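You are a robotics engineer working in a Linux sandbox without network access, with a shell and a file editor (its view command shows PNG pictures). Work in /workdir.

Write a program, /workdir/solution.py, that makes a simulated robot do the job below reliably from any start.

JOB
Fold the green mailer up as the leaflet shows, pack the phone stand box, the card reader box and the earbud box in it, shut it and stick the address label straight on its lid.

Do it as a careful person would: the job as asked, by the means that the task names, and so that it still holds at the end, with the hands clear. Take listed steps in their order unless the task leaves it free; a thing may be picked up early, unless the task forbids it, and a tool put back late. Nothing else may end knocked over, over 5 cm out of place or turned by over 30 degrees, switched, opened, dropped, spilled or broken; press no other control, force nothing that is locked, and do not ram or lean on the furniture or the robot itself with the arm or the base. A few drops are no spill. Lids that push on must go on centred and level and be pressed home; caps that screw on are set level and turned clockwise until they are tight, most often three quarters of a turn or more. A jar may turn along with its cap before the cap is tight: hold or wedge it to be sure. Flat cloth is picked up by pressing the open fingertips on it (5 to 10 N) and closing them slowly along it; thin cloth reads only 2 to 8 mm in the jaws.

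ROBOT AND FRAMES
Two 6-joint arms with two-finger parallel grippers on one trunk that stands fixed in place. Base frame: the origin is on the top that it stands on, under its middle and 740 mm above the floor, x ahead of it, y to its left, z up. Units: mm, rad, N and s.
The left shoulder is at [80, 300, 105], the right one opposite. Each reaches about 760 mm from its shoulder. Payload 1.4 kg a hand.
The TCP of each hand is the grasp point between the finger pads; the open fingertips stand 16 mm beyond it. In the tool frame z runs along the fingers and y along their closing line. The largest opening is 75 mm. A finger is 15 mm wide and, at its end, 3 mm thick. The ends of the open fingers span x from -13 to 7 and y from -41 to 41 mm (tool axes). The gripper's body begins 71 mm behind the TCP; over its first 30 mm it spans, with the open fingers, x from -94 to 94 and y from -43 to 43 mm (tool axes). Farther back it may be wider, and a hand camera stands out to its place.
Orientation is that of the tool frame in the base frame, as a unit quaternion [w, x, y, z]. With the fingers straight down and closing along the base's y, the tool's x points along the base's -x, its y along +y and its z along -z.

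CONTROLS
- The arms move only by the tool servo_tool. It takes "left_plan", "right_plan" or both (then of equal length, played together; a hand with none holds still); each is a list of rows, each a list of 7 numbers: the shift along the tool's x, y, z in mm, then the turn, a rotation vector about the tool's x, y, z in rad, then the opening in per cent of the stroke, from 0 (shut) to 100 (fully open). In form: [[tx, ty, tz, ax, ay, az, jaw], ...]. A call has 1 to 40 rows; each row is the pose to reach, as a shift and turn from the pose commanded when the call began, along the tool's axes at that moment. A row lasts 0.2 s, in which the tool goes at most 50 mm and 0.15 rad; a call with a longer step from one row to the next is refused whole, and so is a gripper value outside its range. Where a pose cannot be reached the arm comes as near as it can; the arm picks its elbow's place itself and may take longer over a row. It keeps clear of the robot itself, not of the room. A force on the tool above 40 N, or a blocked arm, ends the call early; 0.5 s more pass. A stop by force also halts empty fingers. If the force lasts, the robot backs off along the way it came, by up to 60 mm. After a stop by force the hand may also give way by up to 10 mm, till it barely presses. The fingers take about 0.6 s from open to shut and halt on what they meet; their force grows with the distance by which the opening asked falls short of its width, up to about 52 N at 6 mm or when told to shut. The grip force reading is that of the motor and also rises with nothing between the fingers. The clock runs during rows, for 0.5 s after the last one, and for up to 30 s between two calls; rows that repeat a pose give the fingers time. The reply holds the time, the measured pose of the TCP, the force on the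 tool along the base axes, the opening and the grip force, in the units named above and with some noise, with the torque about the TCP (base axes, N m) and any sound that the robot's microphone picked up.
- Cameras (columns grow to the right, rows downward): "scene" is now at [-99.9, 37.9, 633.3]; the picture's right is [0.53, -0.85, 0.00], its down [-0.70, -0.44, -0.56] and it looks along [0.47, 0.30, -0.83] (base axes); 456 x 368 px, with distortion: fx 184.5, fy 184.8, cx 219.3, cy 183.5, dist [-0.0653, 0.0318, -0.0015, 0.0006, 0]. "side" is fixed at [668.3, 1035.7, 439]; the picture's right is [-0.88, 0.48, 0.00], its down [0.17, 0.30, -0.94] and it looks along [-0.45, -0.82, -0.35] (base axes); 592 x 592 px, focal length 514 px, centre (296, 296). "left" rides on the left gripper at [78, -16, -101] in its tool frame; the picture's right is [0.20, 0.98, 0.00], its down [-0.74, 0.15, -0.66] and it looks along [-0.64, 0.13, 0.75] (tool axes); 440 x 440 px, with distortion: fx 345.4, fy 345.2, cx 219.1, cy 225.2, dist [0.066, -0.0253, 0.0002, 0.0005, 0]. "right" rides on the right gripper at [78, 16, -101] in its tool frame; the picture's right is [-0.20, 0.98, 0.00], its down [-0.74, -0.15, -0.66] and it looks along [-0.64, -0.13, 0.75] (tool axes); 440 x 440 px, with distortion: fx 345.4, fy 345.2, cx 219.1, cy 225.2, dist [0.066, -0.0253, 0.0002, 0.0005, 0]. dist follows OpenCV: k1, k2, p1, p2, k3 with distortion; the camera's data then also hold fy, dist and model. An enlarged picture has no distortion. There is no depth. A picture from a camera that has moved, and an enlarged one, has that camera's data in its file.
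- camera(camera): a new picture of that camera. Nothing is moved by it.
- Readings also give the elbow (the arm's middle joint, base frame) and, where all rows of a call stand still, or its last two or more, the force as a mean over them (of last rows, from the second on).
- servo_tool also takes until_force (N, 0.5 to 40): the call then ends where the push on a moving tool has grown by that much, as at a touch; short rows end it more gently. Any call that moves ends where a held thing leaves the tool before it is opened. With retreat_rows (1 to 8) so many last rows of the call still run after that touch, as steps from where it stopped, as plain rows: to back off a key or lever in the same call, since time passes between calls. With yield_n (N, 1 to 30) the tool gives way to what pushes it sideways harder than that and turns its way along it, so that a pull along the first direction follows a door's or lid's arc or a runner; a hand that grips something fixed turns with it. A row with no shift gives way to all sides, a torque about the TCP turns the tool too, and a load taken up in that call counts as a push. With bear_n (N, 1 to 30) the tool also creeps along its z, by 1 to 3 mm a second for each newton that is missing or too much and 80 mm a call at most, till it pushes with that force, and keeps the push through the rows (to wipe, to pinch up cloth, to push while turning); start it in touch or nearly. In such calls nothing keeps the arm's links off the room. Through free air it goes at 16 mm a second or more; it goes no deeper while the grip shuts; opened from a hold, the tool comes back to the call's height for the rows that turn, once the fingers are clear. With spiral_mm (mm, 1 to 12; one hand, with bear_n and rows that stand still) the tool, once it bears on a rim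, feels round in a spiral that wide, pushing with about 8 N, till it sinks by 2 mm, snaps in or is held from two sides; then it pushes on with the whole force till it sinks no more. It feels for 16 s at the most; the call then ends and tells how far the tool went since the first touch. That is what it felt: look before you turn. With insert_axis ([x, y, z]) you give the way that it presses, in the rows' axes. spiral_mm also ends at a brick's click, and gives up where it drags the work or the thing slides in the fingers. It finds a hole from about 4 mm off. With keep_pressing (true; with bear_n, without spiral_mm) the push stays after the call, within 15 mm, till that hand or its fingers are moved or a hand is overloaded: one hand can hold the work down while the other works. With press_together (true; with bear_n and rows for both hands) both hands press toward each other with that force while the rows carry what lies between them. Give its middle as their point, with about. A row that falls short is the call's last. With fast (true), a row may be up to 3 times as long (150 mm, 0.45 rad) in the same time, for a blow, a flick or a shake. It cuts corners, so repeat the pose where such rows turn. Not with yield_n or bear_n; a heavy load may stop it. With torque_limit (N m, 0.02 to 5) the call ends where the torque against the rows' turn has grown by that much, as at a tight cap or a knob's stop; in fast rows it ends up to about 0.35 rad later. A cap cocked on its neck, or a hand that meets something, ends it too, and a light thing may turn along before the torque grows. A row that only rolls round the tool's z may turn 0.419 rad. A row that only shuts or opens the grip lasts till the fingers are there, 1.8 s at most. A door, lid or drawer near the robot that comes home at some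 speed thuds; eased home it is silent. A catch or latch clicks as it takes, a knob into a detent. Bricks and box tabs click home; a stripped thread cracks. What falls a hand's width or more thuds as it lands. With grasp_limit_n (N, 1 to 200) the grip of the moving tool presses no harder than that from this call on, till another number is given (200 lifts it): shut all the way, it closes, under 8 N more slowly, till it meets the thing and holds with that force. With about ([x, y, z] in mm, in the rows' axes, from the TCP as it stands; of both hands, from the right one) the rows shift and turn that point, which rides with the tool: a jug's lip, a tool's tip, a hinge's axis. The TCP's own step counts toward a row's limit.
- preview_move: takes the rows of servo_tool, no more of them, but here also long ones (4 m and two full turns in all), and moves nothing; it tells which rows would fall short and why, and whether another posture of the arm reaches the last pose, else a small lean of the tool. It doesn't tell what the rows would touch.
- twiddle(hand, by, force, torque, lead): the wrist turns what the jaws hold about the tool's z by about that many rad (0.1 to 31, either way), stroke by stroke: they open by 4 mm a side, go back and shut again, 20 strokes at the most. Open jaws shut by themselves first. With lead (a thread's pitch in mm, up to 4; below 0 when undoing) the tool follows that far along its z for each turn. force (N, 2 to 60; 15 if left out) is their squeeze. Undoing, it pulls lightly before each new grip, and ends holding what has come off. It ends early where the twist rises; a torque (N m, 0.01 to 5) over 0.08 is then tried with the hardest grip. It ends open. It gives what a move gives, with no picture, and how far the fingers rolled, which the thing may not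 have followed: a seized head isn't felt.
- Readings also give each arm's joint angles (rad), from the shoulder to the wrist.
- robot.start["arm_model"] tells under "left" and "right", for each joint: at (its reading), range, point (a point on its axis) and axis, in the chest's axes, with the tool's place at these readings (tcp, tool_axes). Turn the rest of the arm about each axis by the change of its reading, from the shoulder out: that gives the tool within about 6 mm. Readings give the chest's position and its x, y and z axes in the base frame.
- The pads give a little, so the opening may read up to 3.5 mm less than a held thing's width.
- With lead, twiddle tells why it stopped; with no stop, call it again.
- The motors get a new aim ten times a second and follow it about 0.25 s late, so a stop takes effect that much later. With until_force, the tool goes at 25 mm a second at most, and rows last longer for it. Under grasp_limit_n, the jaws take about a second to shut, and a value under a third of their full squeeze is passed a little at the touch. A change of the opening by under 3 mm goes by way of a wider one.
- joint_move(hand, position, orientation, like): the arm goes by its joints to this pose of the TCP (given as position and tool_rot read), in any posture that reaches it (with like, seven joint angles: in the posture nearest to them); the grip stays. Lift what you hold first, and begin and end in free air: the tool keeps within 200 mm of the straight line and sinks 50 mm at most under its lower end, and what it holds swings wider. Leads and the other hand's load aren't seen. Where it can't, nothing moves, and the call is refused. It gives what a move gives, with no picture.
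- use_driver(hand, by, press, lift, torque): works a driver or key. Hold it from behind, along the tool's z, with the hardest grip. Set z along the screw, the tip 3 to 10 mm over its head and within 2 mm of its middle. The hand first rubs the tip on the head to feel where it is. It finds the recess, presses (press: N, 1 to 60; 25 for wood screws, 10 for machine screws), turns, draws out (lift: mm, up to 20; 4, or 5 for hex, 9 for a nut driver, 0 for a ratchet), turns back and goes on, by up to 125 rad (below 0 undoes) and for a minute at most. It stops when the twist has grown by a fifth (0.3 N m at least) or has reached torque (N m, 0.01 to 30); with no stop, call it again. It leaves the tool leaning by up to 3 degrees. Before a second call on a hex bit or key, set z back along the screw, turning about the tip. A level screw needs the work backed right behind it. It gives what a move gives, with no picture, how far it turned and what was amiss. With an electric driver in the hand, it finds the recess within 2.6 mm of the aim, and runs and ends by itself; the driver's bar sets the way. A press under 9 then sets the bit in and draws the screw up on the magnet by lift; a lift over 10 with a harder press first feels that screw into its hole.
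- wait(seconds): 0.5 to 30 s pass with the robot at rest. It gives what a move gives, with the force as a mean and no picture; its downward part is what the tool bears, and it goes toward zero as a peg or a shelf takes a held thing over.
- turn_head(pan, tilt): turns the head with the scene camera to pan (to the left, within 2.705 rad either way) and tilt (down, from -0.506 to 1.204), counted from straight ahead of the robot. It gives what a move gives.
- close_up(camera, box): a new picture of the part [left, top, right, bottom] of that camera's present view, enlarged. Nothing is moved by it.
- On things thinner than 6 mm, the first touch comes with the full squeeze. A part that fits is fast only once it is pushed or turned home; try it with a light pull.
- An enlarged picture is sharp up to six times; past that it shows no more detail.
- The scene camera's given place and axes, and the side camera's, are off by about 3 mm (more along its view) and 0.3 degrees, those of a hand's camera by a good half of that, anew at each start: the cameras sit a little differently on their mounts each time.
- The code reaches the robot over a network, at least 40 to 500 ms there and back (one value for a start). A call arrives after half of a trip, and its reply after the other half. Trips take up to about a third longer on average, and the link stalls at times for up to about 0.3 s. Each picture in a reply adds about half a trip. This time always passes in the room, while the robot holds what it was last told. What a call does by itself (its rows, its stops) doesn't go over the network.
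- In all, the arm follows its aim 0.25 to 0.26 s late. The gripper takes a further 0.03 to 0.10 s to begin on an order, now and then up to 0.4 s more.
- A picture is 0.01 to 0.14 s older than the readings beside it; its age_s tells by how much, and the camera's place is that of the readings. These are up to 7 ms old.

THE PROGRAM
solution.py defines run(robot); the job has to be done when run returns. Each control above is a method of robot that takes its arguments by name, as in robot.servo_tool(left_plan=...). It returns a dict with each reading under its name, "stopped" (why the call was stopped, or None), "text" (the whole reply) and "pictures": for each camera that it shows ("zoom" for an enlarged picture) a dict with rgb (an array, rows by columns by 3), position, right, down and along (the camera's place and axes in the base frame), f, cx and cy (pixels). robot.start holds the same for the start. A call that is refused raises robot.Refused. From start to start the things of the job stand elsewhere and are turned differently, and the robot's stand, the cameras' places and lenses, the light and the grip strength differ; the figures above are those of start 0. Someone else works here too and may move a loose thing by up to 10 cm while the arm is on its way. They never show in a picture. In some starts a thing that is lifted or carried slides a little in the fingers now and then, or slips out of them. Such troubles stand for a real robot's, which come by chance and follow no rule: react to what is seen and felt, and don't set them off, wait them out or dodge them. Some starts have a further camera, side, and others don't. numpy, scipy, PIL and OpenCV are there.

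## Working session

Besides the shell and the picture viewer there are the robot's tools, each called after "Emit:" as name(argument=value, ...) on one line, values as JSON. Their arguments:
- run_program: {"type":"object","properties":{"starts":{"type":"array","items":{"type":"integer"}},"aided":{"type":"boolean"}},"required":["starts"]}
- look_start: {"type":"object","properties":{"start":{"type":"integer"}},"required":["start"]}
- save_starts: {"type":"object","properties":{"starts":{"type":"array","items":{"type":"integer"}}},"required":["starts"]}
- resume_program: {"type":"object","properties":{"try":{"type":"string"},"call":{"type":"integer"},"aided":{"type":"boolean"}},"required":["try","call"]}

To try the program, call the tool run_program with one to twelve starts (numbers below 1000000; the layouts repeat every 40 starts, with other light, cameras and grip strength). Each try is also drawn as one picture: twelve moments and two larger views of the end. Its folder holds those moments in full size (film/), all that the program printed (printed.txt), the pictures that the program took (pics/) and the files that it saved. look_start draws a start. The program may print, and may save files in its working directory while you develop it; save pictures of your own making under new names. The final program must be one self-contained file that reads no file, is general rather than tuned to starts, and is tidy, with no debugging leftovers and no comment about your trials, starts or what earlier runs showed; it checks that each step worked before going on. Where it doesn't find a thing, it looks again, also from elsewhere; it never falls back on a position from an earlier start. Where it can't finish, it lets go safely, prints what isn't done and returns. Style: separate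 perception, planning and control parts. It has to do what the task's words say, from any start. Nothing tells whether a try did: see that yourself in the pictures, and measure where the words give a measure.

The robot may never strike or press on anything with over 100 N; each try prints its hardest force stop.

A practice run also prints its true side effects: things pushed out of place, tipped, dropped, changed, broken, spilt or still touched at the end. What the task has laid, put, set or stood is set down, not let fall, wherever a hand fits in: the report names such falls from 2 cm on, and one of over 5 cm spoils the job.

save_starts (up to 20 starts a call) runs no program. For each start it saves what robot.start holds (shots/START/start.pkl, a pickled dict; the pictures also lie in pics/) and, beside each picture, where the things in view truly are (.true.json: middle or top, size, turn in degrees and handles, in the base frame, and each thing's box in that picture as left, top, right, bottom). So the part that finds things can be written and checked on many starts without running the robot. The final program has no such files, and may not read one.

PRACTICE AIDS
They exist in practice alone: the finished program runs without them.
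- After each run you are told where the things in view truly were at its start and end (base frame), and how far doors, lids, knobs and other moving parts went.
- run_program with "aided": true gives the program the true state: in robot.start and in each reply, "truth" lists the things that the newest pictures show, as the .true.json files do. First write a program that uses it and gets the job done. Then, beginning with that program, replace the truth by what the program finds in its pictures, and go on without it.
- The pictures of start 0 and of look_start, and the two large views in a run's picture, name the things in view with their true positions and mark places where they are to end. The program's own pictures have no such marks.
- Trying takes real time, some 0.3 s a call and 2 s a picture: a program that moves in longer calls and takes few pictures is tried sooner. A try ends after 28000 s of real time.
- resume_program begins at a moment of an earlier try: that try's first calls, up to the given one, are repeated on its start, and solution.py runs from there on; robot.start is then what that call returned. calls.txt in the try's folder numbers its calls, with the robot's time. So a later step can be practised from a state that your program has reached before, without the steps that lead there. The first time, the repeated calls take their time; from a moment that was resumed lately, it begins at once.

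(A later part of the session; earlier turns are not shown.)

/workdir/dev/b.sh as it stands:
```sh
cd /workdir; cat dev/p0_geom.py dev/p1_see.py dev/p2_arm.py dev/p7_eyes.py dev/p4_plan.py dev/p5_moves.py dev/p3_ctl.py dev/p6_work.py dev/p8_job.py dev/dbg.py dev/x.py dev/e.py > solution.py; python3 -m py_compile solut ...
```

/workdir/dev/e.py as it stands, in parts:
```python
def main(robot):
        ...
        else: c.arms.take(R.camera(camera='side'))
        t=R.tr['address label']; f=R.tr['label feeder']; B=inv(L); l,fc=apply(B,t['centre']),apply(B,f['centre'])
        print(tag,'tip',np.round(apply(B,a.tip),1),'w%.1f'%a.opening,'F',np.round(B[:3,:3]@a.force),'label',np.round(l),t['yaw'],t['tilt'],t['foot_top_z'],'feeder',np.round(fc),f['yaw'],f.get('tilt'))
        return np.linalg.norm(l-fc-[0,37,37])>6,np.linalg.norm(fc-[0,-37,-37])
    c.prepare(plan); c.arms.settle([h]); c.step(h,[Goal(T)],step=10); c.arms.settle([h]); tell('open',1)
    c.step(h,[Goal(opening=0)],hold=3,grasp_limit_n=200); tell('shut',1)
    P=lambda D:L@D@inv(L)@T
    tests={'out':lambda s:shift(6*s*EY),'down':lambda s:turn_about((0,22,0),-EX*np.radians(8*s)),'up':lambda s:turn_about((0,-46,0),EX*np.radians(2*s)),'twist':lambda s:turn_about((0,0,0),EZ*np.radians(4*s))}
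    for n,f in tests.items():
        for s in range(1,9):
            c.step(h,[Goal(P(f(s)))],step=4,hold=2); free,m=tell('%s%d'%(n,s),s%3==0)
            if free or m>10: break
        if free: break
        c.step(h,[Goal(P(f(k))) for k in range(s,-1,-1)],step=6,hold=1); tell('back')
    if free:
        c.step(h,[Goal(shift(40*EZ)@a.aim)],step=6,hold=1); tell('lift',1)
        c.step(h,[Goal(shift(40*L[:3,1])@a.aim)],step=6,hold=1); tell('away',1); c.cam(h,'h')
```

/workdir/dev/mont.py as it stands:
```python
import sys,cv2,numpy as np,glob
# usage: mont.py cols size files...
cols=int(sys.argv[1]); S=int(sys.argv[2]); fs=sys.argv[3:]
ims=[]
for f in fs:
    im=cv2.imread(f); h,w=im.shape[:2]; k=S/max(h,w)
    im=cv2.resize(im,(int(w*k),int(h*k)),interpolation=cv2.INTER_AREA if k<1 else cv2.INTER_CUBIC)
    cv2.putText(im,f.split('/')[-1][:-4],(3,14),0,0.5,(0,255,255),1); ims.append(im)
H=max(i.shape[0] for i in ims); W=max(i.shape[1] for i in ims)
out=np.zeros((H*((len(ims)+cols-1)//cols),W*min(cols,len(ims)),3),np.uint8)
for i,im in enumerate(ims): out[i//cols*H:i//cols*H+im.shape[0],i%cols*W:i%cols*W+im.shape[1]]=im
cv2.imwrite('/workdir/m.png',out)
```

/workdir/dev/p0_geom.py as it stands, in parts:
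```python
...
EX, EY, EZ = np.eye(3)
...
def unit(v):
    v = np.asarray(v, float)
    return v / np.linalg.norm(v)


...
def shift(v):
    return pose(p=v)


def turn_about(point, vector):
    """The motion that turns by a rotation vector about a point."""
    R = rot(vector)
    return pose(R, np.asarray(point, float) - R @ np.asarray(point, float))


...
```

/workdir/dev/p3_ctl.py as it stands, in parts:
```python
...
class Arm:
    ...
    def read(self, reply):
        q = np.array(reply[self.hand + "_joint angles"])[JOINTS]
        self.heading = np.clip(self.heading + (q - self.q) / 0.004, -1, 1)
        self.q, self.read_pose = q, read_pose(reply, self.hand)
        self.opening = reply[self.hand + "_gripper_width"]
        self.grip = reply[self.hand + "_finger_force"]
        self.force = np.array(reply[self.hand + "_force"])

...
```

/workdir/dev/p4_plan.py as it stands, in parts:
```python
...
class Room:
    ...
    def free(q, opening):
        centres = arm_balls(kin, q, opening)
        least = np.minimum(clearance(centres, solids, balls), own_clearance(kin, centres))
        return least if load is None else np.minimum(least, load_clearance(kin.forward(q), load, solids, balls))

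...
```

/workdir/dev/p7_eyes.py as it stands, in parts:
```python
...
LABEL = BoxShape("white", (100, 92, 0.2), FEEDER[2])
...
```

Emit:
resume_program(try="048_start18", call=38, aided=true)

```text
start 18: the program ran to its end; ended at 99 s after 28 calls; force stops 0; side effects: order label is still touched; picture: runs/051_start18/film.png
truly, at the start (base frame, mm): green mailer middle [271.0, 169.0, 2.0], turned 103.0 degrees; phone stand box middle [226.0, -181.0, 9.0], turned -142.0 degrees; green mailer inside top [267.0, 168.0, 3.0], turned 103.0 degrees; card reader box middle [108.0, -107.0, 9.0], turned -79.0 degrees; earbud box middle [344.0, -295.0, 10.0], turned -116.0 degrees; address label middle [263.0, 490.0, 75.0], turned 51.0 degrees; green mailer right front ear middle [332.0, 314.0, 2.0], turned to -0.0 degrees (shut 90.0, open 0.0); green mailer front wall middle [362.0, 190.0, 2.0], turned to 0.0 degrees (shut 90.0, open 0.0); green mailer right outer wall middle [240.0, 301.0, 2.0], turned to 0.0 degrees (shut 90.0, open 0.0); green mailer right wall top middle [232.0, 336.0, 2.0], turned to 0.0 degrees (shut 90.0, open 0.0); green mailer right inner wall middle [224.0, 371.0, 2.0], turned to 0.0 degrees (shut 90.0, open 0.0); green mailer left front ear middle [391.0, 66.0, 2.0], turned to -0.0 degrees (shut 90.0, open 0.0); green mailer right back ear middle [152.0, 272.0, 2.0], turned to 0.0 degrees (shut 90.0, open 0.0); label feeder middle [235.0, 514.0, 38.0], turned 51.0 degrees; green mailer back wall middle [179.0, 147.0, 2.0], turned to -0.0 degrees (shut 90.0, open 0.0); green mailer left inner wall middle [319.0, -33.0, 2.0], turned to 0.0 degrees (shut 90.0, open 0.0)
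truly, at the end (base frame, mm): green mailer middle [268.0, 174.0, 2.0], turned 103.0 degrees; phone stand box middle [226.0, -181.0, 9.0], turned -142.0 degrees; green mailer inside top [264.0, 173.0, 3.0], turned 103.0 degrees; card reader box middle [108.0, -107.0, 9.0], turned -79.0 degrees; earbud box middle [344.0, -295.0, 10.0], turned -116.0 degrees; address label middle [293.0, 464.0, 101.0], turned 49.0 degrees; green mailer right inner wall middle [220.0, 375.0, 2.0], turned to -0.0 degrees (shut 90.0, open 0.0); green mailer right front ear middle [329.0, 319.0, 2.0], turned to 0.0 degrees (shut 90.0, open 0.0); green mailer right wall top middle [228.0, 341.0, 2.0], turned to -0.0 degrees (shut 90.0, open 0.0); label feeder middle [239.0, 512.0, 38.0], turned 51.0 degrees; green mailer right outer wall middle [236.0, 306.0, 2.0], turned to 0.0 degrees (shut 90.0, open 0.0); green mailer right back ear middle [148.0, 276.0, 2.0], turned to 0.0 degrees (shut 90.0, open 0.0); green mailer front wall middle [359.0, 196.0, 2.0], turned to 0.1 degrees (shut 90.0, open 0.0); green mailer back wall middle [177.0, 152.0, 2.0], turned to 0.0 degrees (shut 90.0, open 0.0); green mailer right lid wing middle [59.0, 243.0, 2.0], turned to 0.0 degrees (shut 90.0, open 0.0); green mailer left front ear middle [388.0, 72.0, 2.0], turned to 0.0 degrees (shut 90.0, open 0.0)
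truly, parts that move: green mailer right front ear turns from 90 (shut) to 0 (open) degrees: -0 at the start, -0 to -0 on the way, 0 at the end; green mailer front wall turns from 90 (shut) to 0 (open) degrees: 0 at the start, 0 to 0.1 on the way, 0.1 at the end; green mailer right outer wall turns from 90 (shut) to 0 (open) degrees: 0 at the start, 0 to 0.1 on the way, 0 at the end; green mailer right wall top turns from 90 (shut) to 0 (open) degrees: 0 at the start, 0 to 0 on the way, -0 at the end; green mailer right inner wall turns from 90 (shut) to 0 (open) degrees: 0 at the start, 0 to 0 on the way, -0 at the end; green mailer left front ear turns from 90 (shut) to 0 (open) degrees: -0 at the start, -0 to -0 on the way, 0 at the end; green mailer right back ear turns from 90 (shut) to 0 (open) degrees: 0 at the start, 0 to 0 on the way, 0 at the end; green mailer back wall turns from 90 (shut) to 0 (open) degrees: -0 at the start, -0 to -0 on the way, 0 at the end
```

```bash
cd /workdir/runs/051_start18; cut -c1-200 log.txt; python3 ../../dev/mont.py 4 450 s*.png
```

```text
t0 69.5
resumed /workdir/runs/048_start18/ck_survey_69.7.pkl
PLAN right 1.5 b88 d-0 -> b88 d-0 
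grip [34. 35. 75.] b-40
open tip [34.8 34.8  0.3] w25.9 F [14.  4.  3.] label [ 0. -0.  0.] 51.0 0 [74.0, 76.0] feeder [ -1. -37. -37.] 51.0 0
shut tip [34.3 34.7 -1.4] w0.0 F [19.  8.  3.] label [-1. -1.  0.] 51.0 0 [74.0, 76.0] feeder [ -1. -37. -37.] 51.0 0
out1 tip [35.  38.  -0.3] w0.0 F [-9. -7. -2.] label [0. 1. 0.] 50.0 0 [74.0, 76.0] feeder [ -0. -36. -37.] 50.0 0
out2 tip [36.2 40.5  0.7] w0.0 F [-21. -16.  -3.] label [2. 3. 0.] 50.0 0 [74.0, 76.0] feeder [  1. -34. -37.] 50.0 0
out3 tip [38.3 43.5  0.6] w0.0 F [-18. -13.  -3.] label [3. 5. 0.] 50.0 0 [74.0, 76.0] feeder [  2. -32. -37.] 50.0 0
out4 tip [40.5 46.8 -0.5] w0.0 F [-18. -13.  -2.] label [6. 9. 0.] 51.0 0 [74.0, 76.0] feeder [  6. -28. -37.] 51.0 0
back tip [34.1 37.3 -0.9] w0.0 F [22. 14.  5.] label [-2.  5.  0.] 51.0 0 [74.0, 76.0] feeder [ -1. -32. -37.] 51.0 0
down1 tip [33.9 37.5 -3. ] w0.1 F [15. 10.  6.] label [-2.  5. -1.] 51.0 0 [72.0, 76.0] feeder [ -2. -32. -37.] 51.0 0
down2 tip [31.7 39.4 19.4] w0.0 F [ 8.  5. 15.] label [-5.  9. 25.] 49.0 12 [88.0, 112.0] feeder [ -2. -32. -37.] 51.0 0
lift tip [34.7 35.3 33.4] w0.0 F [-12.  -3.  -4.] label [-1.  4. 28.] 49.0 14 [89.0, 117.0] feeder [ -2. -32. -37.] 51.0 0
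away tip [35.6 72.3 32. ] w0.0 F [-13.  -5.  -5.] label [ 1. 39. 26.] 49.0 15 [87.0, 115.0] feeder [ -2. -32. -37.] 51.0 0
```

View /workdir/m.png

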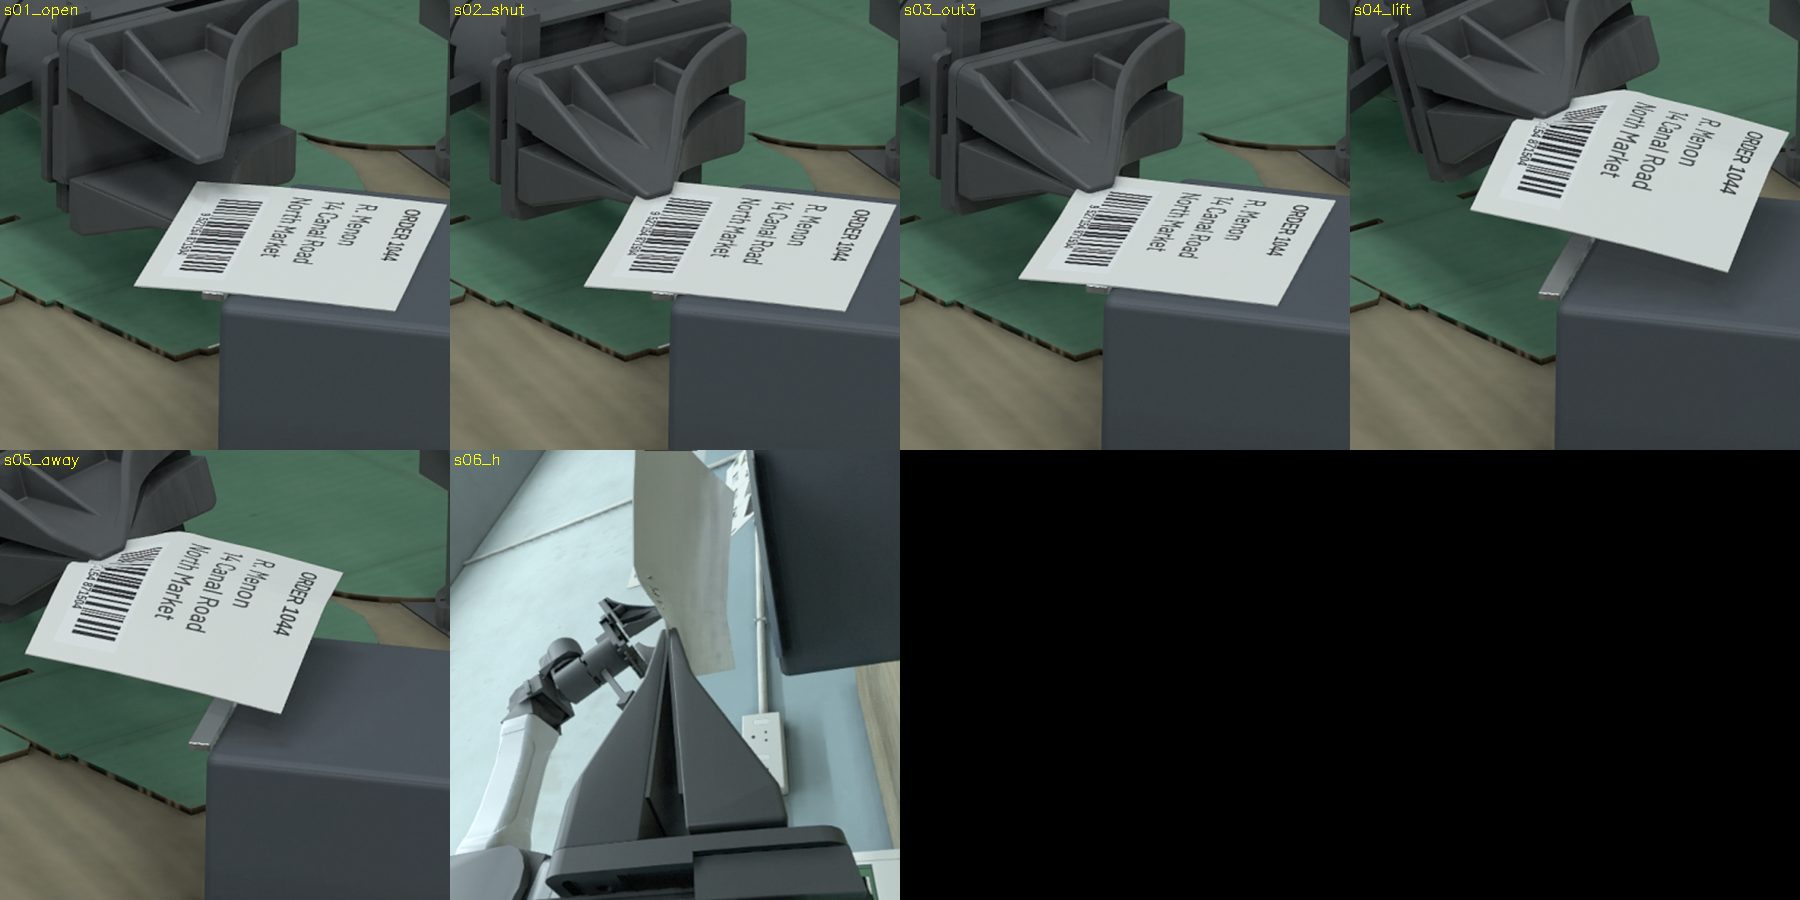

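```bash
cd /workdir; python3 - <<'E'
s=open('dev/e.py').read()
a=s.index("    tests={"); b=s.index("    for n,f in tests")
s=s[:a]+"""    tests={'lift':lambda s:shift(4*s*EZ),'pitch':lambda s:turn_about((34,35,0),unit(G[:3,0])*np.sign(G[2,1])*np.radians(-3*s))@shift(s*EZ),'pitchup':lambda s:shift(3*s*EZ)@turn_about((0,35,0),-EX*np.radians(1.5*s))}
"""+s[b:]
s=s.replace("if free or m>10: break","if free or m>5: break").replace("s%3==0","s%2==0")
open('dev/e.py','w').write(s)
E
sh dev/b.sh
```

```text
(no output)
```

Emit:
resume_program(try="048_start18", call=38, aided=true)

```text
start 18: the program ran to its end; ended at 98 s after 26 calls; force stops 0; side effects: order label is still touched; picture: runs/052_start18/film.png
truly, at the start (base frame, mm): green mailer middle [271.0, 169.0, 2.0], turned 103.0 degrees; phone stand box middle [226.0, -181.0, 9.0], turned -142.0 degrees; green mailer inside top [267.0, 168.0, 3.0], turned 103.0 degrees; card reader box middle [108.0, -107.0, 9.0], turned -79.0 degrees; earbud box middle [344.0, -295.0, 10.0], turned -116.0 degrees; address label middle [263.0, 490.0, 75.0], turned 51.0 degrees; green mailer right front ear middle [332.0, 314.0, 2.0], turned to -0.0 degrees (shut 90.0, open 0.0); green mailer front wall middle [362.0, 190.0, 2.0], turned to 0.0 degrees (shut 90.0, open 0.0); green mailer right outer wall middle [240.0, 301.0, 2.0], turned to 0.0 degrees (shut 90.0, open 0.0); green mailer right wall top middle [232.0, 336.0, 2.0], turned to 0.0 degrees (shut 90.0, open 0.0); green mailer right inner wall middle [224.0, 371.0, 2.0], turned to 0.0 degrees (shut 90.0, open 0.0); green mailer left front ear middle [391.0, 66.0, 2.0], turned to -0.0 degrees (shut 90.0, open 0.0); green mailer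 right back ear middle [152.0, 272.0, 2.0], turned to 0.0 degrees (shut 90.0, open 0.0); label feeder middle [235.0, 514.0, 38.0], turned 51.0 degrees; green mailer back wall middle [179.0, 147.0, 2.0], turned to -0.0 degrees (shut 90.0, open 0.0); green mailer left inner wall middle [319.0, -33.0, 2.0], turned to 0.0 degrees (shut 90.0, open 0.0)
truly, at the end (base frame, mm): green mailer middle [271.0, 169.0, 2.0], turned 103.0 degrees; phone stand box middle [226.0, -181.0, 9.0], turned -142.0 degrees; green mailer inside top [267.0, 168.0, 3.0], turned 103.0 degrees; card reader box middle [108.0, -107.0, 9.0], turned -79.0 degrees; earbud box middle [344.0, -295.0, 10.0], turned -116.0 degrees; address label middle [292.0, 461.0, 116.0], turned 47.0 degrees; green mailer right inner wall middle [224.0, 371.0, 2.0], turned to 0.0 degrees (shut 90.0, open 0.0); green mailer right front ear middle [332.0, 314.0, 2.0], turned to -0.0 degrees (shut 90.0, open 0.0); green mailer right wall top middle [232.0, 336.0, 2.0], turned to 0.0 degrees (shut 90.0, open 0.0); label feeder middle [235.0, 513.0, 38.0], turned 51.0 degrees; green mailer right outer wall middle [240.0, 301.0, 2.0], turned to 0.0 degrees (shut 90.0, open 0.0); green mailer right back ear middle [152.0, 272.0, 2.0], turned to 0.0 degrees (shut 90.0, open 0.0); green mailer front wall middle [362.0, 190.0, 2.0], turned to 0.0 degrees (shut 90.0, open 0.0); green mailer back wall middle [179.0, 147.0, 2.0], turned to -0.0 degrees (shut 90.0, open 0.0); green mailer right lid wing middle [62.0, 239.0, 2.0], turned to 0.0 degrees (shut 90.0, open 0.0); green mailer left front ear middle [391.0, 66.0, 2.0], turned to -0.0 degrees (shut 90.0, open 0.0)
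truly, parts that move: green mailer right front ear turns from 90 (shut) to 0 (open) degrees: -0 at the start, -0 to -0 on the way, -0 at the end; green mailer front wall turns from 90 (shut) to 0 (open) degrees: 0 at the start, 0 to 0 on the way, 0 at the end; green mailer right outer wall turns from 90 (shut) to 0 (open) degrees: 0 at the start, 0 to 0 on the way, 0 at the end; green mailer right wall top turns from 90 (shut) to 0 (open) degrees: 0 at the start, 0 to 0 on the way, 0 at the end; green mailer right inner wall turns from 90 (shut) to 0 (open) degrees: 0 at the start, 0 to 0 on the way, 0 at the end; green mailer left front ear turns from 90 (shut) to 0 (open) degrees: -0 at the start, -0 to -0 on the way, -0 at the end; green mailer right back ear turns from 90 (shut) to 0 (open) degrees: 0 at the start, 0 to 0 on the way, 0 at the end; green mailer back wall turns from 90 (shut) to 0 (open) degrees: -0 at the start, -0 to -0 on the way, -0 at the end
```

```bash
cd /workdir/runs/052_start18; cut -c1-200 log.txt; python3 ../../dev/mont.py 4 450 s*.png
```

```text
t0 69.5
resumed /workdir/runs/048_start18/ck_survey_69.7.pkl
PLAN right 1.5 b88 d-0 -> b88 d-0 
grip [34. 35. 75.] b-40
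open tip [33.5 35.3  0.3] w26.2 F [ 1. -0.  1.] label [ 0. -0.  0.] 51.0 0 [74.0, 76.0] feeder [ -1. -37. -37.] 51.0 0
shut tip [33.6 36.2 -1.5] w0.0 F [-14.  -5.   1.] label [ 0. -0.  0.] 51.0 0 [74.0, 76.0] feeder [ -0. -36. -37.] 51.0 0
lift1 tip [33.4 36.5  1. ] w0.0 F [ 2. -0. -3.] label [ 0. -0.  0.] 51.0 0 [74.0, 76.0] feeder [ -0. -36. -37.] 51.0 0
lift2 tip [33.5 37.2  2.1] w0.0 F [-9. -4. -4.] label [1. 1. 0.] 51.0 0 [74.0, 76.0] feeder [ -0. -36. -37.] 51.0 0
lift3 tip [33.8 36.7  0.5] w0.0 F [ 9.  3. -3.] label [ 0. -0.  1.] 51.0 0 [74.0, 77.0] feeder [ -0. -36. -37.] 51.0 0
lift4 tip [34.  36.2  7.2] w0.0 F [-7. -2. -4.] label [1. 1. 4.] 50.0 5 [75.0, 82.0] feeder [ -0. -36. -37.] 51.0 0
lift5 tip [34.4 36.3 12. ] w0.0 F [-4. -1. -3.] label [1. 1. 7.] 50.0 9 [75.0, 89.0] feeder [ -0. -36. -37.] 51.0 0
lift tip [35.  35.3 54.5] w0.0 F [-0. -1. -4.] label [ 3.  5. 41.] 47.0 24 [93.0, 140.0] feeder [ -0. -36. -37.] 51.0 0
away tip [36.4 72.6 55.2] w0.0 F [-13.  -5.  -2.] label [ 4. 41. 41.] 47.0 24 [93.0, 140.0] feeder [ -0. -36. -37.] 51.0 0
```

View /workdir/m.png

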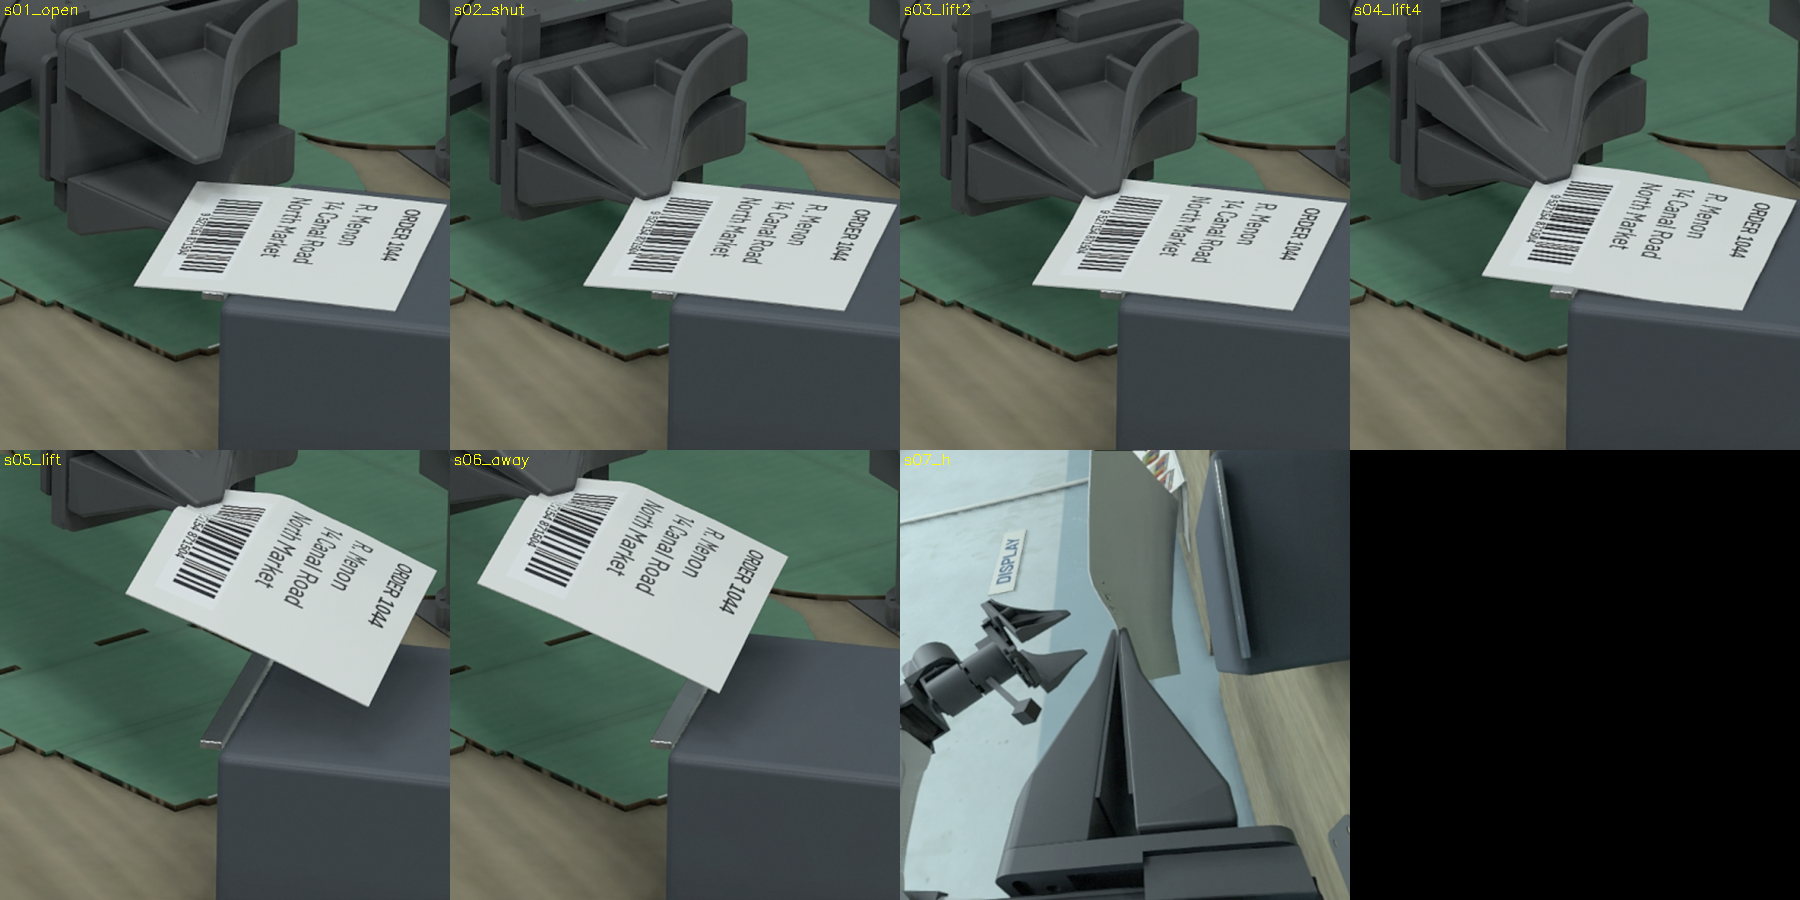

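```bash
cd /workdir
cat dev/p4_plan.py
```

```text
# ----------------------------------------------------------------------------
# Planning, part 1: what is in the way. Things are prisms, the robot is balls.
# ----------------------------------------------------------------------------

FAR = 25.0  # clearances are not told apart beyond this


class Solid:
    """A convex outline drawn out along the z of a pose."""

    def __init__(self, T, outline, low, high):
        self.pose, self.outline, self.low, self.high = T, np.asarray(outline, float), low, high
        self.back = inv(T).astype(np.float32)
        self.extents = (self.outline @ FAN).max(0).astype(np.float32)
        self.middle = apply(T, [*self.outline.mean(0), (low + high) / 2])
        self.radius = np.hypot(np.linalg.norm(self.outline - self.outline.mean(0), axis=1).max(), (high - low) / 2)

    @property
    def corners(self):
        return apply(self.pose, [(*xy, z) for xy in self.outline for z in (self.low, self.high)])

    def clearance(self, centres, radii):
        """Which balls come near, and how near."""
        rise = np.abs(centres @ self.back[2, :3] + (self.back[2, 3] - (self.low + self.high) / 2)) - (self.high - self.low) / 2
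        near = np.flatnonzero(rise - radii < FAR)
        rise = rise[near]
        aside = ((centres[near] @ self.back[:2, :3].T + self.back[:2, 3]) @ FAN - self.extents).max(1)
        return near, np.where((rise > 0) & (aside > 0), np.hypot(rise, aside), np.maximum(rise, aside)) - radii[near]


def rectangle(length, width):
    return np.array([(1, 1), (-1, 1), (-1, -1), (1, -1)]) * [length / 2, width / 2]


class Box(Solid):
    """A box of a length, width and height that stands on the plane of its pose."""

    def __init__(self, T, size):
        super().__init__(T, rectangle(*size[:2]), 0, size[2])
        self.size = size


def card_solids(place, angles):
    return {name: Solid(T, PANELS[name].outline, 0, CARD) for name, T in panel_poses(place, angles).items()}


def card_balls(place, angles):
    """Rows of centre and radius that cover the mailer roughly."""
    solids = card_solids(place, angles).values()
    return np.array([(*(solid.middle + (corner - solid.middle) * t), 22) for solid in solids for corner in solid.corners[::2] for t in (0.3, 0.9)])


def hand_balls():
    """Rows of x, y, z in the tool frame with the jaws shut, radius, and the side of the finger that carries the ball."""
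    balls = []
    for side in (1, -1):
        corners = finger_points(0, side).reshape(len(FINGER), 4, 3)
        for z in (TIP, 8, 0, -8, -16, -24, -33, -42, -51):
            section = np.array([[np.interp(-z, -FINGER[:, 0], corners[:, i, k]) for k in range(3)] for i in range(4)])
            points = section if z > -10 else [*section, section[[0, 2]].mean(0), section[[1, 3]].mean(0)]
            balls += [(*p, 0, side) for p in points]
        balls += [(x, side * 13, -58, 14, side) for x in (-82, -57, -31, -5)]
    balls += [(x, y, -68, 14, 0) for x in (-85, -57, -31, -5) for y in (-31, 0, 31)]
    balls += [(-44, 0, z, 34, 0) for z in (-100, -130, -160)] + [(-82, 0, -88, 22, 0)]
    return np.array(balls, float)


HAND = hand_balls()
ARM_RADII = np.array([20, 7, 7, 7, 7, 35, 35, 32, 36, 34, 34, 34, 34, 38, 46, 38, 38, 38, 40])
TIP_RANGE = np.r_[TIP - HAND[:, 2], np.full(len(ARM_RADII), 120.0)]
# Balls are blown up the more, the farther they are from the fingertips, for the doubt in their place.
RADII = (np.r_[HAND[:, 3], ARM_RADII] + np.clip(TIP_RANGE / 25, 0, 4)).astype(np.float32)
IS_TIP = TIP_RANGE < 10
IS_FINGER = np.r_[HAND[:, 4] != 0, np.zeros(len(ARM_RADII), bool)] & (TIP_RANGE < 62)
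COARSE = np.flatnonzero((RADII > 6) | (TIP_RANGE == 0) | (TIP_RANGE == 24) | (TIP_RANGE == 49))
POLE = np.array([(0, 0, 20, 48), (0, 0, 65, 38)] + [(-155 * t, 0, 100 + 430 * t, 24) for t in np.linspace(0, 1, 16)]
                + [(-160, 0, 570, 25), (-150, 0, 630, 75)], float)


def arm_balls(kin, q, opening):
    """Centres of the balls of hand and arm, for true joint angles."""
    T, places, turns = kin.chain(q)
    local = HAND[:, :3] + np.outer(HAND[:, 4], EY) * opening / 2
    camera = np.array([84, -17 * kin.side, -108])
    local = np.vstack([local, camera, np.linspace((56, -13 * kin.side, -109), (2, -5 * kin.side, -110), 4)])
    hand = local @ np.swapaxes(T[..., :3, :3], -1, -2) + T[..., None, :3, 3]
    shoulder, elbow, wrist, centre = (places[..., i, :] for i in range(1, 5))
    under = -kin.side * turns[..., 4, :]
    fore = (wrist - elbow) / np.hypot(kin.FORE, kin.CRANK)
    crank = elbow + 58 * np.cross(fore, turns[..., 2, :]) + 25 * fore
    links = [centre - 55 * under, centre - 85 * under, (wrist + centre) / 2 - 35 * under, wrist]
    links += [wrist + (crank - wrist) * t for t in (0.2, 0.4, 0.6, 0.8, 1.0)] + [elbow]
    links += [elbow + (shoulder - elbow) * t for t in (0.25, 0.5, 0.75, 1.0)]
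    return np.concatenate([hand, np.stack(links, -2)], -2).astype(np.float32)


def coarse(centres):
    """Rows of centre and radius that stand for an arm, in one pose or many, as an obstacle."""
    centres = centres[..., COARSE, :]
    return np.c_[centres.reshape(-1, 3), np.broadcast_to(np.maximum(RADII[COARSE], 10), centres.shape[:-1]).ravel()]


def clearance(centres, solids, balls=(), touch=(), grip=()):
    """The least clearance of each of some arm poses from the table, solids and balls.

    The fingertips may touch what is named in `touch`, the whole fingers what is named in `grip`."""
    count = len(centres)
    flat, radii = centres.reshape(-1, 3), np.tile(RADII, count)
    least = np.minimum(flat[:, 2] - radii, FAR)
    if "table" in touch:
        least[np.tile(IS_TIP, count)] = FAR
    low, high = flat.min(0) - 60, flat.max(0) + 60
    for name, solid in solids.items():
        if np.linalg.norm(np.clip(solid.middle, low, high) - solid.middle) < solid.radius:
            near, free = solid.clearance(flat, radii)
            if name in touch or name in grip:
                free[(IS_FINGER if name in grip else IS_TIP)[near % len(RADII)]] = FAR
            least[near] = np.minimum(least[near], free)
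    least = least.reshape(count, -1).min(1)
    balls = np.vstack([POLE, *balls]).astype(np.float32)
    balls = balls[np.linalg.norm(np.clip(balls[:, :3], low, high) - balls[:, :3], axis=1) < balls[:, 3]]
    some = np.flatnonzero(least > -FAR)
    if len(balls) and len(some):
        mine = centres[some][:, COARSE].reshape(-1, 3)
        square = (mine ** 2).sum(1)[:, None] + (balls[:, :3] ** 2).sum(1) - 2 * mine @ balls[:, :3].T
        free = (np.sqrt(np.maximum(square, 0)) - balls[:, 3]).min(1).reshape(len(some), -1) - np.maximum(RADII[COARSE], 10)
        least[some] = np.minimum(least[some], free.min(1))
    return least


def load_clearance(T, load, solids, balls=()):
    """The least clearance of some points of the tool frame, in each of some tool poses."""
    points = (load @ np.swapaxes(T[:, :3, :3], 1, 2) + T[:, None, :3, 3]).reshape(-1, 3).astype(np.float32)
    balls = np.vstack([POLE, *balls])
    least = np.minimum(points[:, 2], (np.linalg.norm(points[:, None] - balls[:, :3], axis=2) - balls[:, 3]).min(1))
    for solid in solids.values():
        near, free = solid.clearance(points, np.zeros(len(points)))
        least[near] = np.minimum(least[near], free)
    return np.minimum(least.reshape(len(T), -1).min(1), FAR)


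def own_clearance(kin, centres):
    """How far each hand pose keeps from its own arm's foot plate and upper arm."""
    mine = COARSE[COARSE < len(HAND) + 7]
    plate = np.float32([(kin.base[0] + 5, kin.base[1] + y, 20) for y in np.linspace(-130, 130, 7)])
    column = np.concatenate([centres[:, -4:], np.broadcast_to(plate, (len(centres), *plate.shape))], 1)
    distance = np.linalg.norm(centres[:, mine, None] - column[:, None], axis=-1) - np.float32([42, 42, 42, 62] + [44] * len(plate))
    return (distance.min(2) - RADII[mine]).min(1)


# ----------------------------------------------------------------------------
# Planning, part 2: choosing tool poses and ways through free air
# ----------------------------------------------------------------------------

def tool_axes(bearing, dip, roll=0.0):
    """Tool axes for fingers that point along a bearing and dip under the level, all in degrees.

    With no roll the camera is uppermost and the jaws close levelly; at 90 they close in the upright plane."""
    a, b, c = (np.radians(v)[..., None] for v in np.broadcast_arrays(*map(np.float64, (bearing, dip, roll))))
    ahead = np.cos(a) * EX + np.sin(a) * EY
    z, up = np.cos(b) * ahead - np.sin(b) * EZ, np.sin(b) * ahead + np.cos(b) * EZ
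    x = np.cos(c) * up + np.sin(c) * np.cross(z, up)
    return np.stack([x, np.cross(z, x), z], -1).reshape(-1, 3, 3)


def grid(*values):
    return [v.ravel() for v in np.meshgrid(*values, indexing="ij")]


def all_axes(dips):
    """Tool axes spread evenly over all bearings and rolls."""
    bearings = [np.linspace(0, 360, max(1, int(26 * np.cos(np.radians(dip)))), endpoint=False) for dip in dips]
    return np.vstack([tool_axes(*grid(b, dip, np.arange(0, 360, 18))) for b, dip in zip(bearings, dips)])


ANY_AXES = all_axes((90, 77, 64, 51, 38, 25, 12))


def poses_at(axes_, point, spot):
    """The tool poses with these axes that put a spot of the tool at a point."""
    T = np.zeros((len(axes_), 4, 4))
    T[:, :3, :3], T[:, 3, 3] = axes_, 1
    T[:, :3, 3] = point - (axes_ @ np.asarray(spot, float)[..., None])[..., 0]
    return T


def tip_corners(opening, side):
    """Corners of one fingertip, or with side 0 of both."""
    return np.vstack([finger_points(opening, s)[0] for s in ((side,) if side else (1, -1))])


def touching(axes_, point, push, opening=0.0, side=0):
    """The tool poses in which a fingertip, pushing along a direction, just meets a face at a point."""
    corners = tip_corners(opening, side)
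    lead = ((push @ axes_) @ (corners - corners.mean(0)).T).max(1)
    return poses_at(axes_, point - lead[:, None] * push, corners.mean(0))


class Station:
    """One stop of a move: the tool poses to choose from, in the mailer's frame, and what holds there."""

    def __init__(self, poses, opening, angles, touch=(), grip=(), push=None, spot=(0, 0, TIP), bias=0.0, tag=None, keep=False, press=0.0):
        self.poses, self.opening, self.angles = poses, opening, angles
        self.touch, self.grip, self.push, self.spot, self.tag = touch, grip, push, np.array(spot, float), tag
        self.bias = np.broadcast_to(bias, len(poses))
        self.keep = keep  # the choice made at the station before holds here too
        self.place = None  # where the mailer lies by then, if it is moved
        self.press = press  # how hard the fingertips are pressed down
        self.swing = 1.2  # how far a joint may turn on the way here
        self.pose = None

    def like(self, poses, **changes):
        other = Station(poses, self.opening, self.angles, self.touch, self.grip, None, self.spot, keep=True)
        other.__dict__.update(changes)
        return other


class Room:
    """The arms' models, the mailer's place and the other things, as a plan sees them."""

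    def __init__(self, kins, place, things):
        self.kins, self.place, self.things = kins, place, things
        self.table, self.fixtures = np.float32(rectangle(2000, 2000)), {}
        self.caution = 6.0  # how much more room the hands leave their own arms

    def solids(self, angles, place=None):
        return {**self.fixtures, **self.things, **card_solids(self.place if place is None else place, angles)}

    def at(self, place):
        """The same room with the mailer lying elsewhere."""
        room = copy.copy(self)
        room.place = place
        return room

    def without(self, *names):
        room = copy.copy(self)
        room.things = {name: thing for name, thing in self.things.items() if name not in names}
        return room

    def inland(self, point):
        """How far a point lies within the table's edge."""
        return cv2.pointPolygonTest(self.table, (float(point[0]), float(point[1])), True)

    def card_clearance(self, place, angles):
        """How far the mailer keeps from tipping off the table and from the other things, and its raised parts from the robot."""
        fixed = np.vstack([POLE, [(*kin.base[:2], z, r) for kin in self.kins.values() for z, r in ((45, 50), (105, 68))]])
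        loose = [np.linspace(thing.corners, np.roll(thing.corners, 2, 0), 5).reshape(-1, 3) for thing in self.things.values()]
        loose = np.vstack([np.zeros((0, 3)), *loose, *[np.maximum(points * [1, 1, 0.5], points * [1, 1, 0]) for points in loose]])
        points = blank_points(place, angles)
        least = min(self.inland(apply(place, (-20, 0, 0))) - 40, FAR, *(
            solid.clearance(points, np.zeros(len(points)))[1].min(initial=FAR) for solid in self.fixtures.values()))
        for solid in card_solids(place, angles).values():
            balls = np.vstack([np.c_[loose, np.zeros(len(loose))], fixed[:len(fixed) * (solid.corners[:, 2].max() > 12)]])
            least = solid.clearance(balls[:, :3], balls[:, 3])[1].min(initial=least)
        return least

    def place_at(self, station):
        return self.place if station.place is None else station.place

    def rate(self, hand, station, which, balls=()):
        """The cost of some of a station's poses, endless where they cannot be taken, and their joint angles."""
        kin, T = self.kins[hand], self.place_at(station) @ station.poses[which]
        q, slack = kin.solve(T)[0], kin.slack(T)
        cost = np.full(len(T), np.inf)
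        ok = np.flatnonzero((slack > 0.04) & (np.abs(q[:, 4] - np.pi / 2) < 1.35) & np.isfinite(station.bias[which]))
        if len(ok):
            centres = arm_balls(kin, q[ok], station.opening)
            free = clearance(centres, self.solids(station.angles, station.place), balls, station.touch, station.grip)
            if station.press:
                centres = arm_balls(kin, q[ok] + kin.yielding(q[ok], -station.press * EZ, station.spot), station.opening)
            free = np.minimum(free, own_clearance(kin, centres) - self.caution)
            cost[ok] = np.where(free > 0, 3 * np.exp(-np.maximum(free, 0) / 5), np.inf) + 2 * np.exp(-slack[ok] / 0.08) + station.bias[which][ok]
        return cost, q

    def chain(self, hand, stations, balls=(), turn=0.42):
        """Picks one pose at each station so that the tool turns little between them. Returns the cost."""
        trail, which, total, q = [], None, None, None
        for before, station in zip([None] + stations, stations):
            if before is None:
                which, origin = np.arange(len(station.poses)), None
                total, q = self.rate(hand, station, which, balls)
            elif station.keep:
                cost, q_now = self.rate(hand, station, which, balls)
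                origin, total, q = np.arange(len(which)), total + np.where(np.abs(q_now - q).max(1) < station.swing, cost, np.inf), q_now
            else:
                a, b = before.poses[which, :3, :3].reshape(-1, 9), station.poses[:, :3, :3].reshape(-1, 9)
                apart = np.sqrt(np.maximum(3 - a @ b.T, 0))
                which = np.flatnonzero(apart.min(0) < turn)
                cost, q_now = self.rate(hand, station, which, balls)
                which, cost, q_now = (v[np.isfinite(cost)] for v in (which, cost, q_now))
                apart = apart[:, which]
                jump = np.abs(q[:, None, 3:] - q_now[None, :, 3:]).max(2)
                ways = np.where((apart < turn) & (jump < 0.8), total[:, None] + 6 * apart ** 2 + 2 * jump ** 2, np.inf)
                origin, total, q = ways.argmin(0), ways.min(0) + cost, q_now
            best = np.argsort(total)[:250]
            best = best[np.isfinite(total[best])]
            if not len(best):
                self.stuck, self.trail = len(trail), trail
                return np.inf
            which, total, q = which[best], total[best], q[best]
            trail.append((which, None if origin is None else origin[best]))
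        at = 0
        for station, (which, origin) in zip(stations[::-1], trail[::-1]):
            station.pose = station.poses[which[at]]
            at = None if origin is None else origin[at]
        return total[0] / len(stations)

    def sweep(self, hand, stations):
        """The balls that an arm passes through at its chosen poses."""
        kin = self.kins[hand]
        return np.vstack([coarse(arm_balls(kin, kin.solve(self.place_at(s) @ s.pose)[0], s.opening)) for s in stations])


def route(kin, start, goal, openings, solids, balls, rng, load=None):
    """True joint angles and jaw openings to pass through from start to goal in free air, or None.

    A tree of free ways grows from either end till the two meet. The load is points of what the hand carries, in the tool frame."""
    swings, ends = np.array([450, 450, 400, 300, 220, 130]), np.array([start, goal])

    def free(q, opening):
        centres = arm_balls(kin, q, opening)
        least = np.minimum(clearance(centres, solids, balls), own_clearance(kin, centres))
        return least if load is None else np.minimum(least, load_clearance(kin.forward(q), load, solids, balls))

    def advance(a, b, jaws):
        """The free part of the straight way between two postures, and whether that is all of it."""
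        q = np.linspace(a, b, 2 + int(np.abs(a - b) @ swings / 22))
        wanted = np.minimum((at_ends - 1.5 + np.abs(q[:, None] - ends) @ swings / 30).min(1), 13)
        for first in range(0, len(q), 20):
            part = slice(first, first + 20)
            blocked = np.any([free(q[part], jaw) < wanted[part] for jaw in set(jaws)], 0)
            if blocked.any():
                return q[:first + blocked.argmax()], False
        return q, True

    def aim(end, count):
        """A posture to grow towards: at first one that is drawn back or raised, later any."""
        q = trees[end][rng.integers(len(trees[end])) * (count > 5)][0]
        if count < 6 or rng.random() < 0.4:
            T = kin.forward(q)
            way = (60 * EZ - 30 * T[:3, 2], -70 * T[:3, 2], 150 * EZ)[count // 2] if count < 6 else rng.normal(40 * EZ, 70)
            q = kin.solve(shift(way) @ T)[0]
        else:
            q = q + (ends[1 - end] - q) * rng.random() + rng.normal((0, -0.25, 0, 0, 0, 0), (0.5, 0.4, 0.5, 0.6, 0.6, 0.7))
        return np.clip(q, np.maximum(kin.low + 0.06, [-9, -9, -9, -9, 0.22, -9]), np.minimum(kin.high - 0.06, [9, 9, 9, 9, 2.92, 9]))

    def nearest(tree, q):
        return tree[np.argmin([np.linalg.norm((node[0] - q) * swings) for node in tree])]

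    def branch(node):
        return [node] + branch(node[2]) if node else []

    at_ends = np.array([free(ends[[end]], openings[end])[0] for end in (0, 1)])
    trees = [[(ends[end], openings[end], None)] for end in (0, 1)]
    way = [trees[0][0], trees[1][0]] if advance(start, goal, openings)[1] else None
    for count in range(700 * (way is None)):
        end = count % 2
        target = aim(end, count)
        parent = nearest(trees[end], target)
        q, whole = advance(parent[0], target, [openings[end]])
        if whole or len(q) > 4:
            trees[end].append((q[-1 if whole else -2], openings[end], parent))
            pair = [trees[end][-1], nearest(trees[1 - end], trees[end][-1][0])]
            q, whole = advance(pair[1][0], pair[0][0], openings)
            if whole:
                way = branch(pair[end])[::-1] + branch(pair[1 - end])
                break
            if len(q) > 4:
                trees[1 - end].append((q[-2], openings[1 - end], pair[1]))
    stops, at = [], 0
    while way and at < len(way) - 1:
        at = next(i for i in range(len(way) - 1, at, -1) if i == at + 1 or advance(way[at][0], way[i][0], (way[at][1], way[i][1]))[1])
        stops.append(way[at][:2])
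    return stops or None
```

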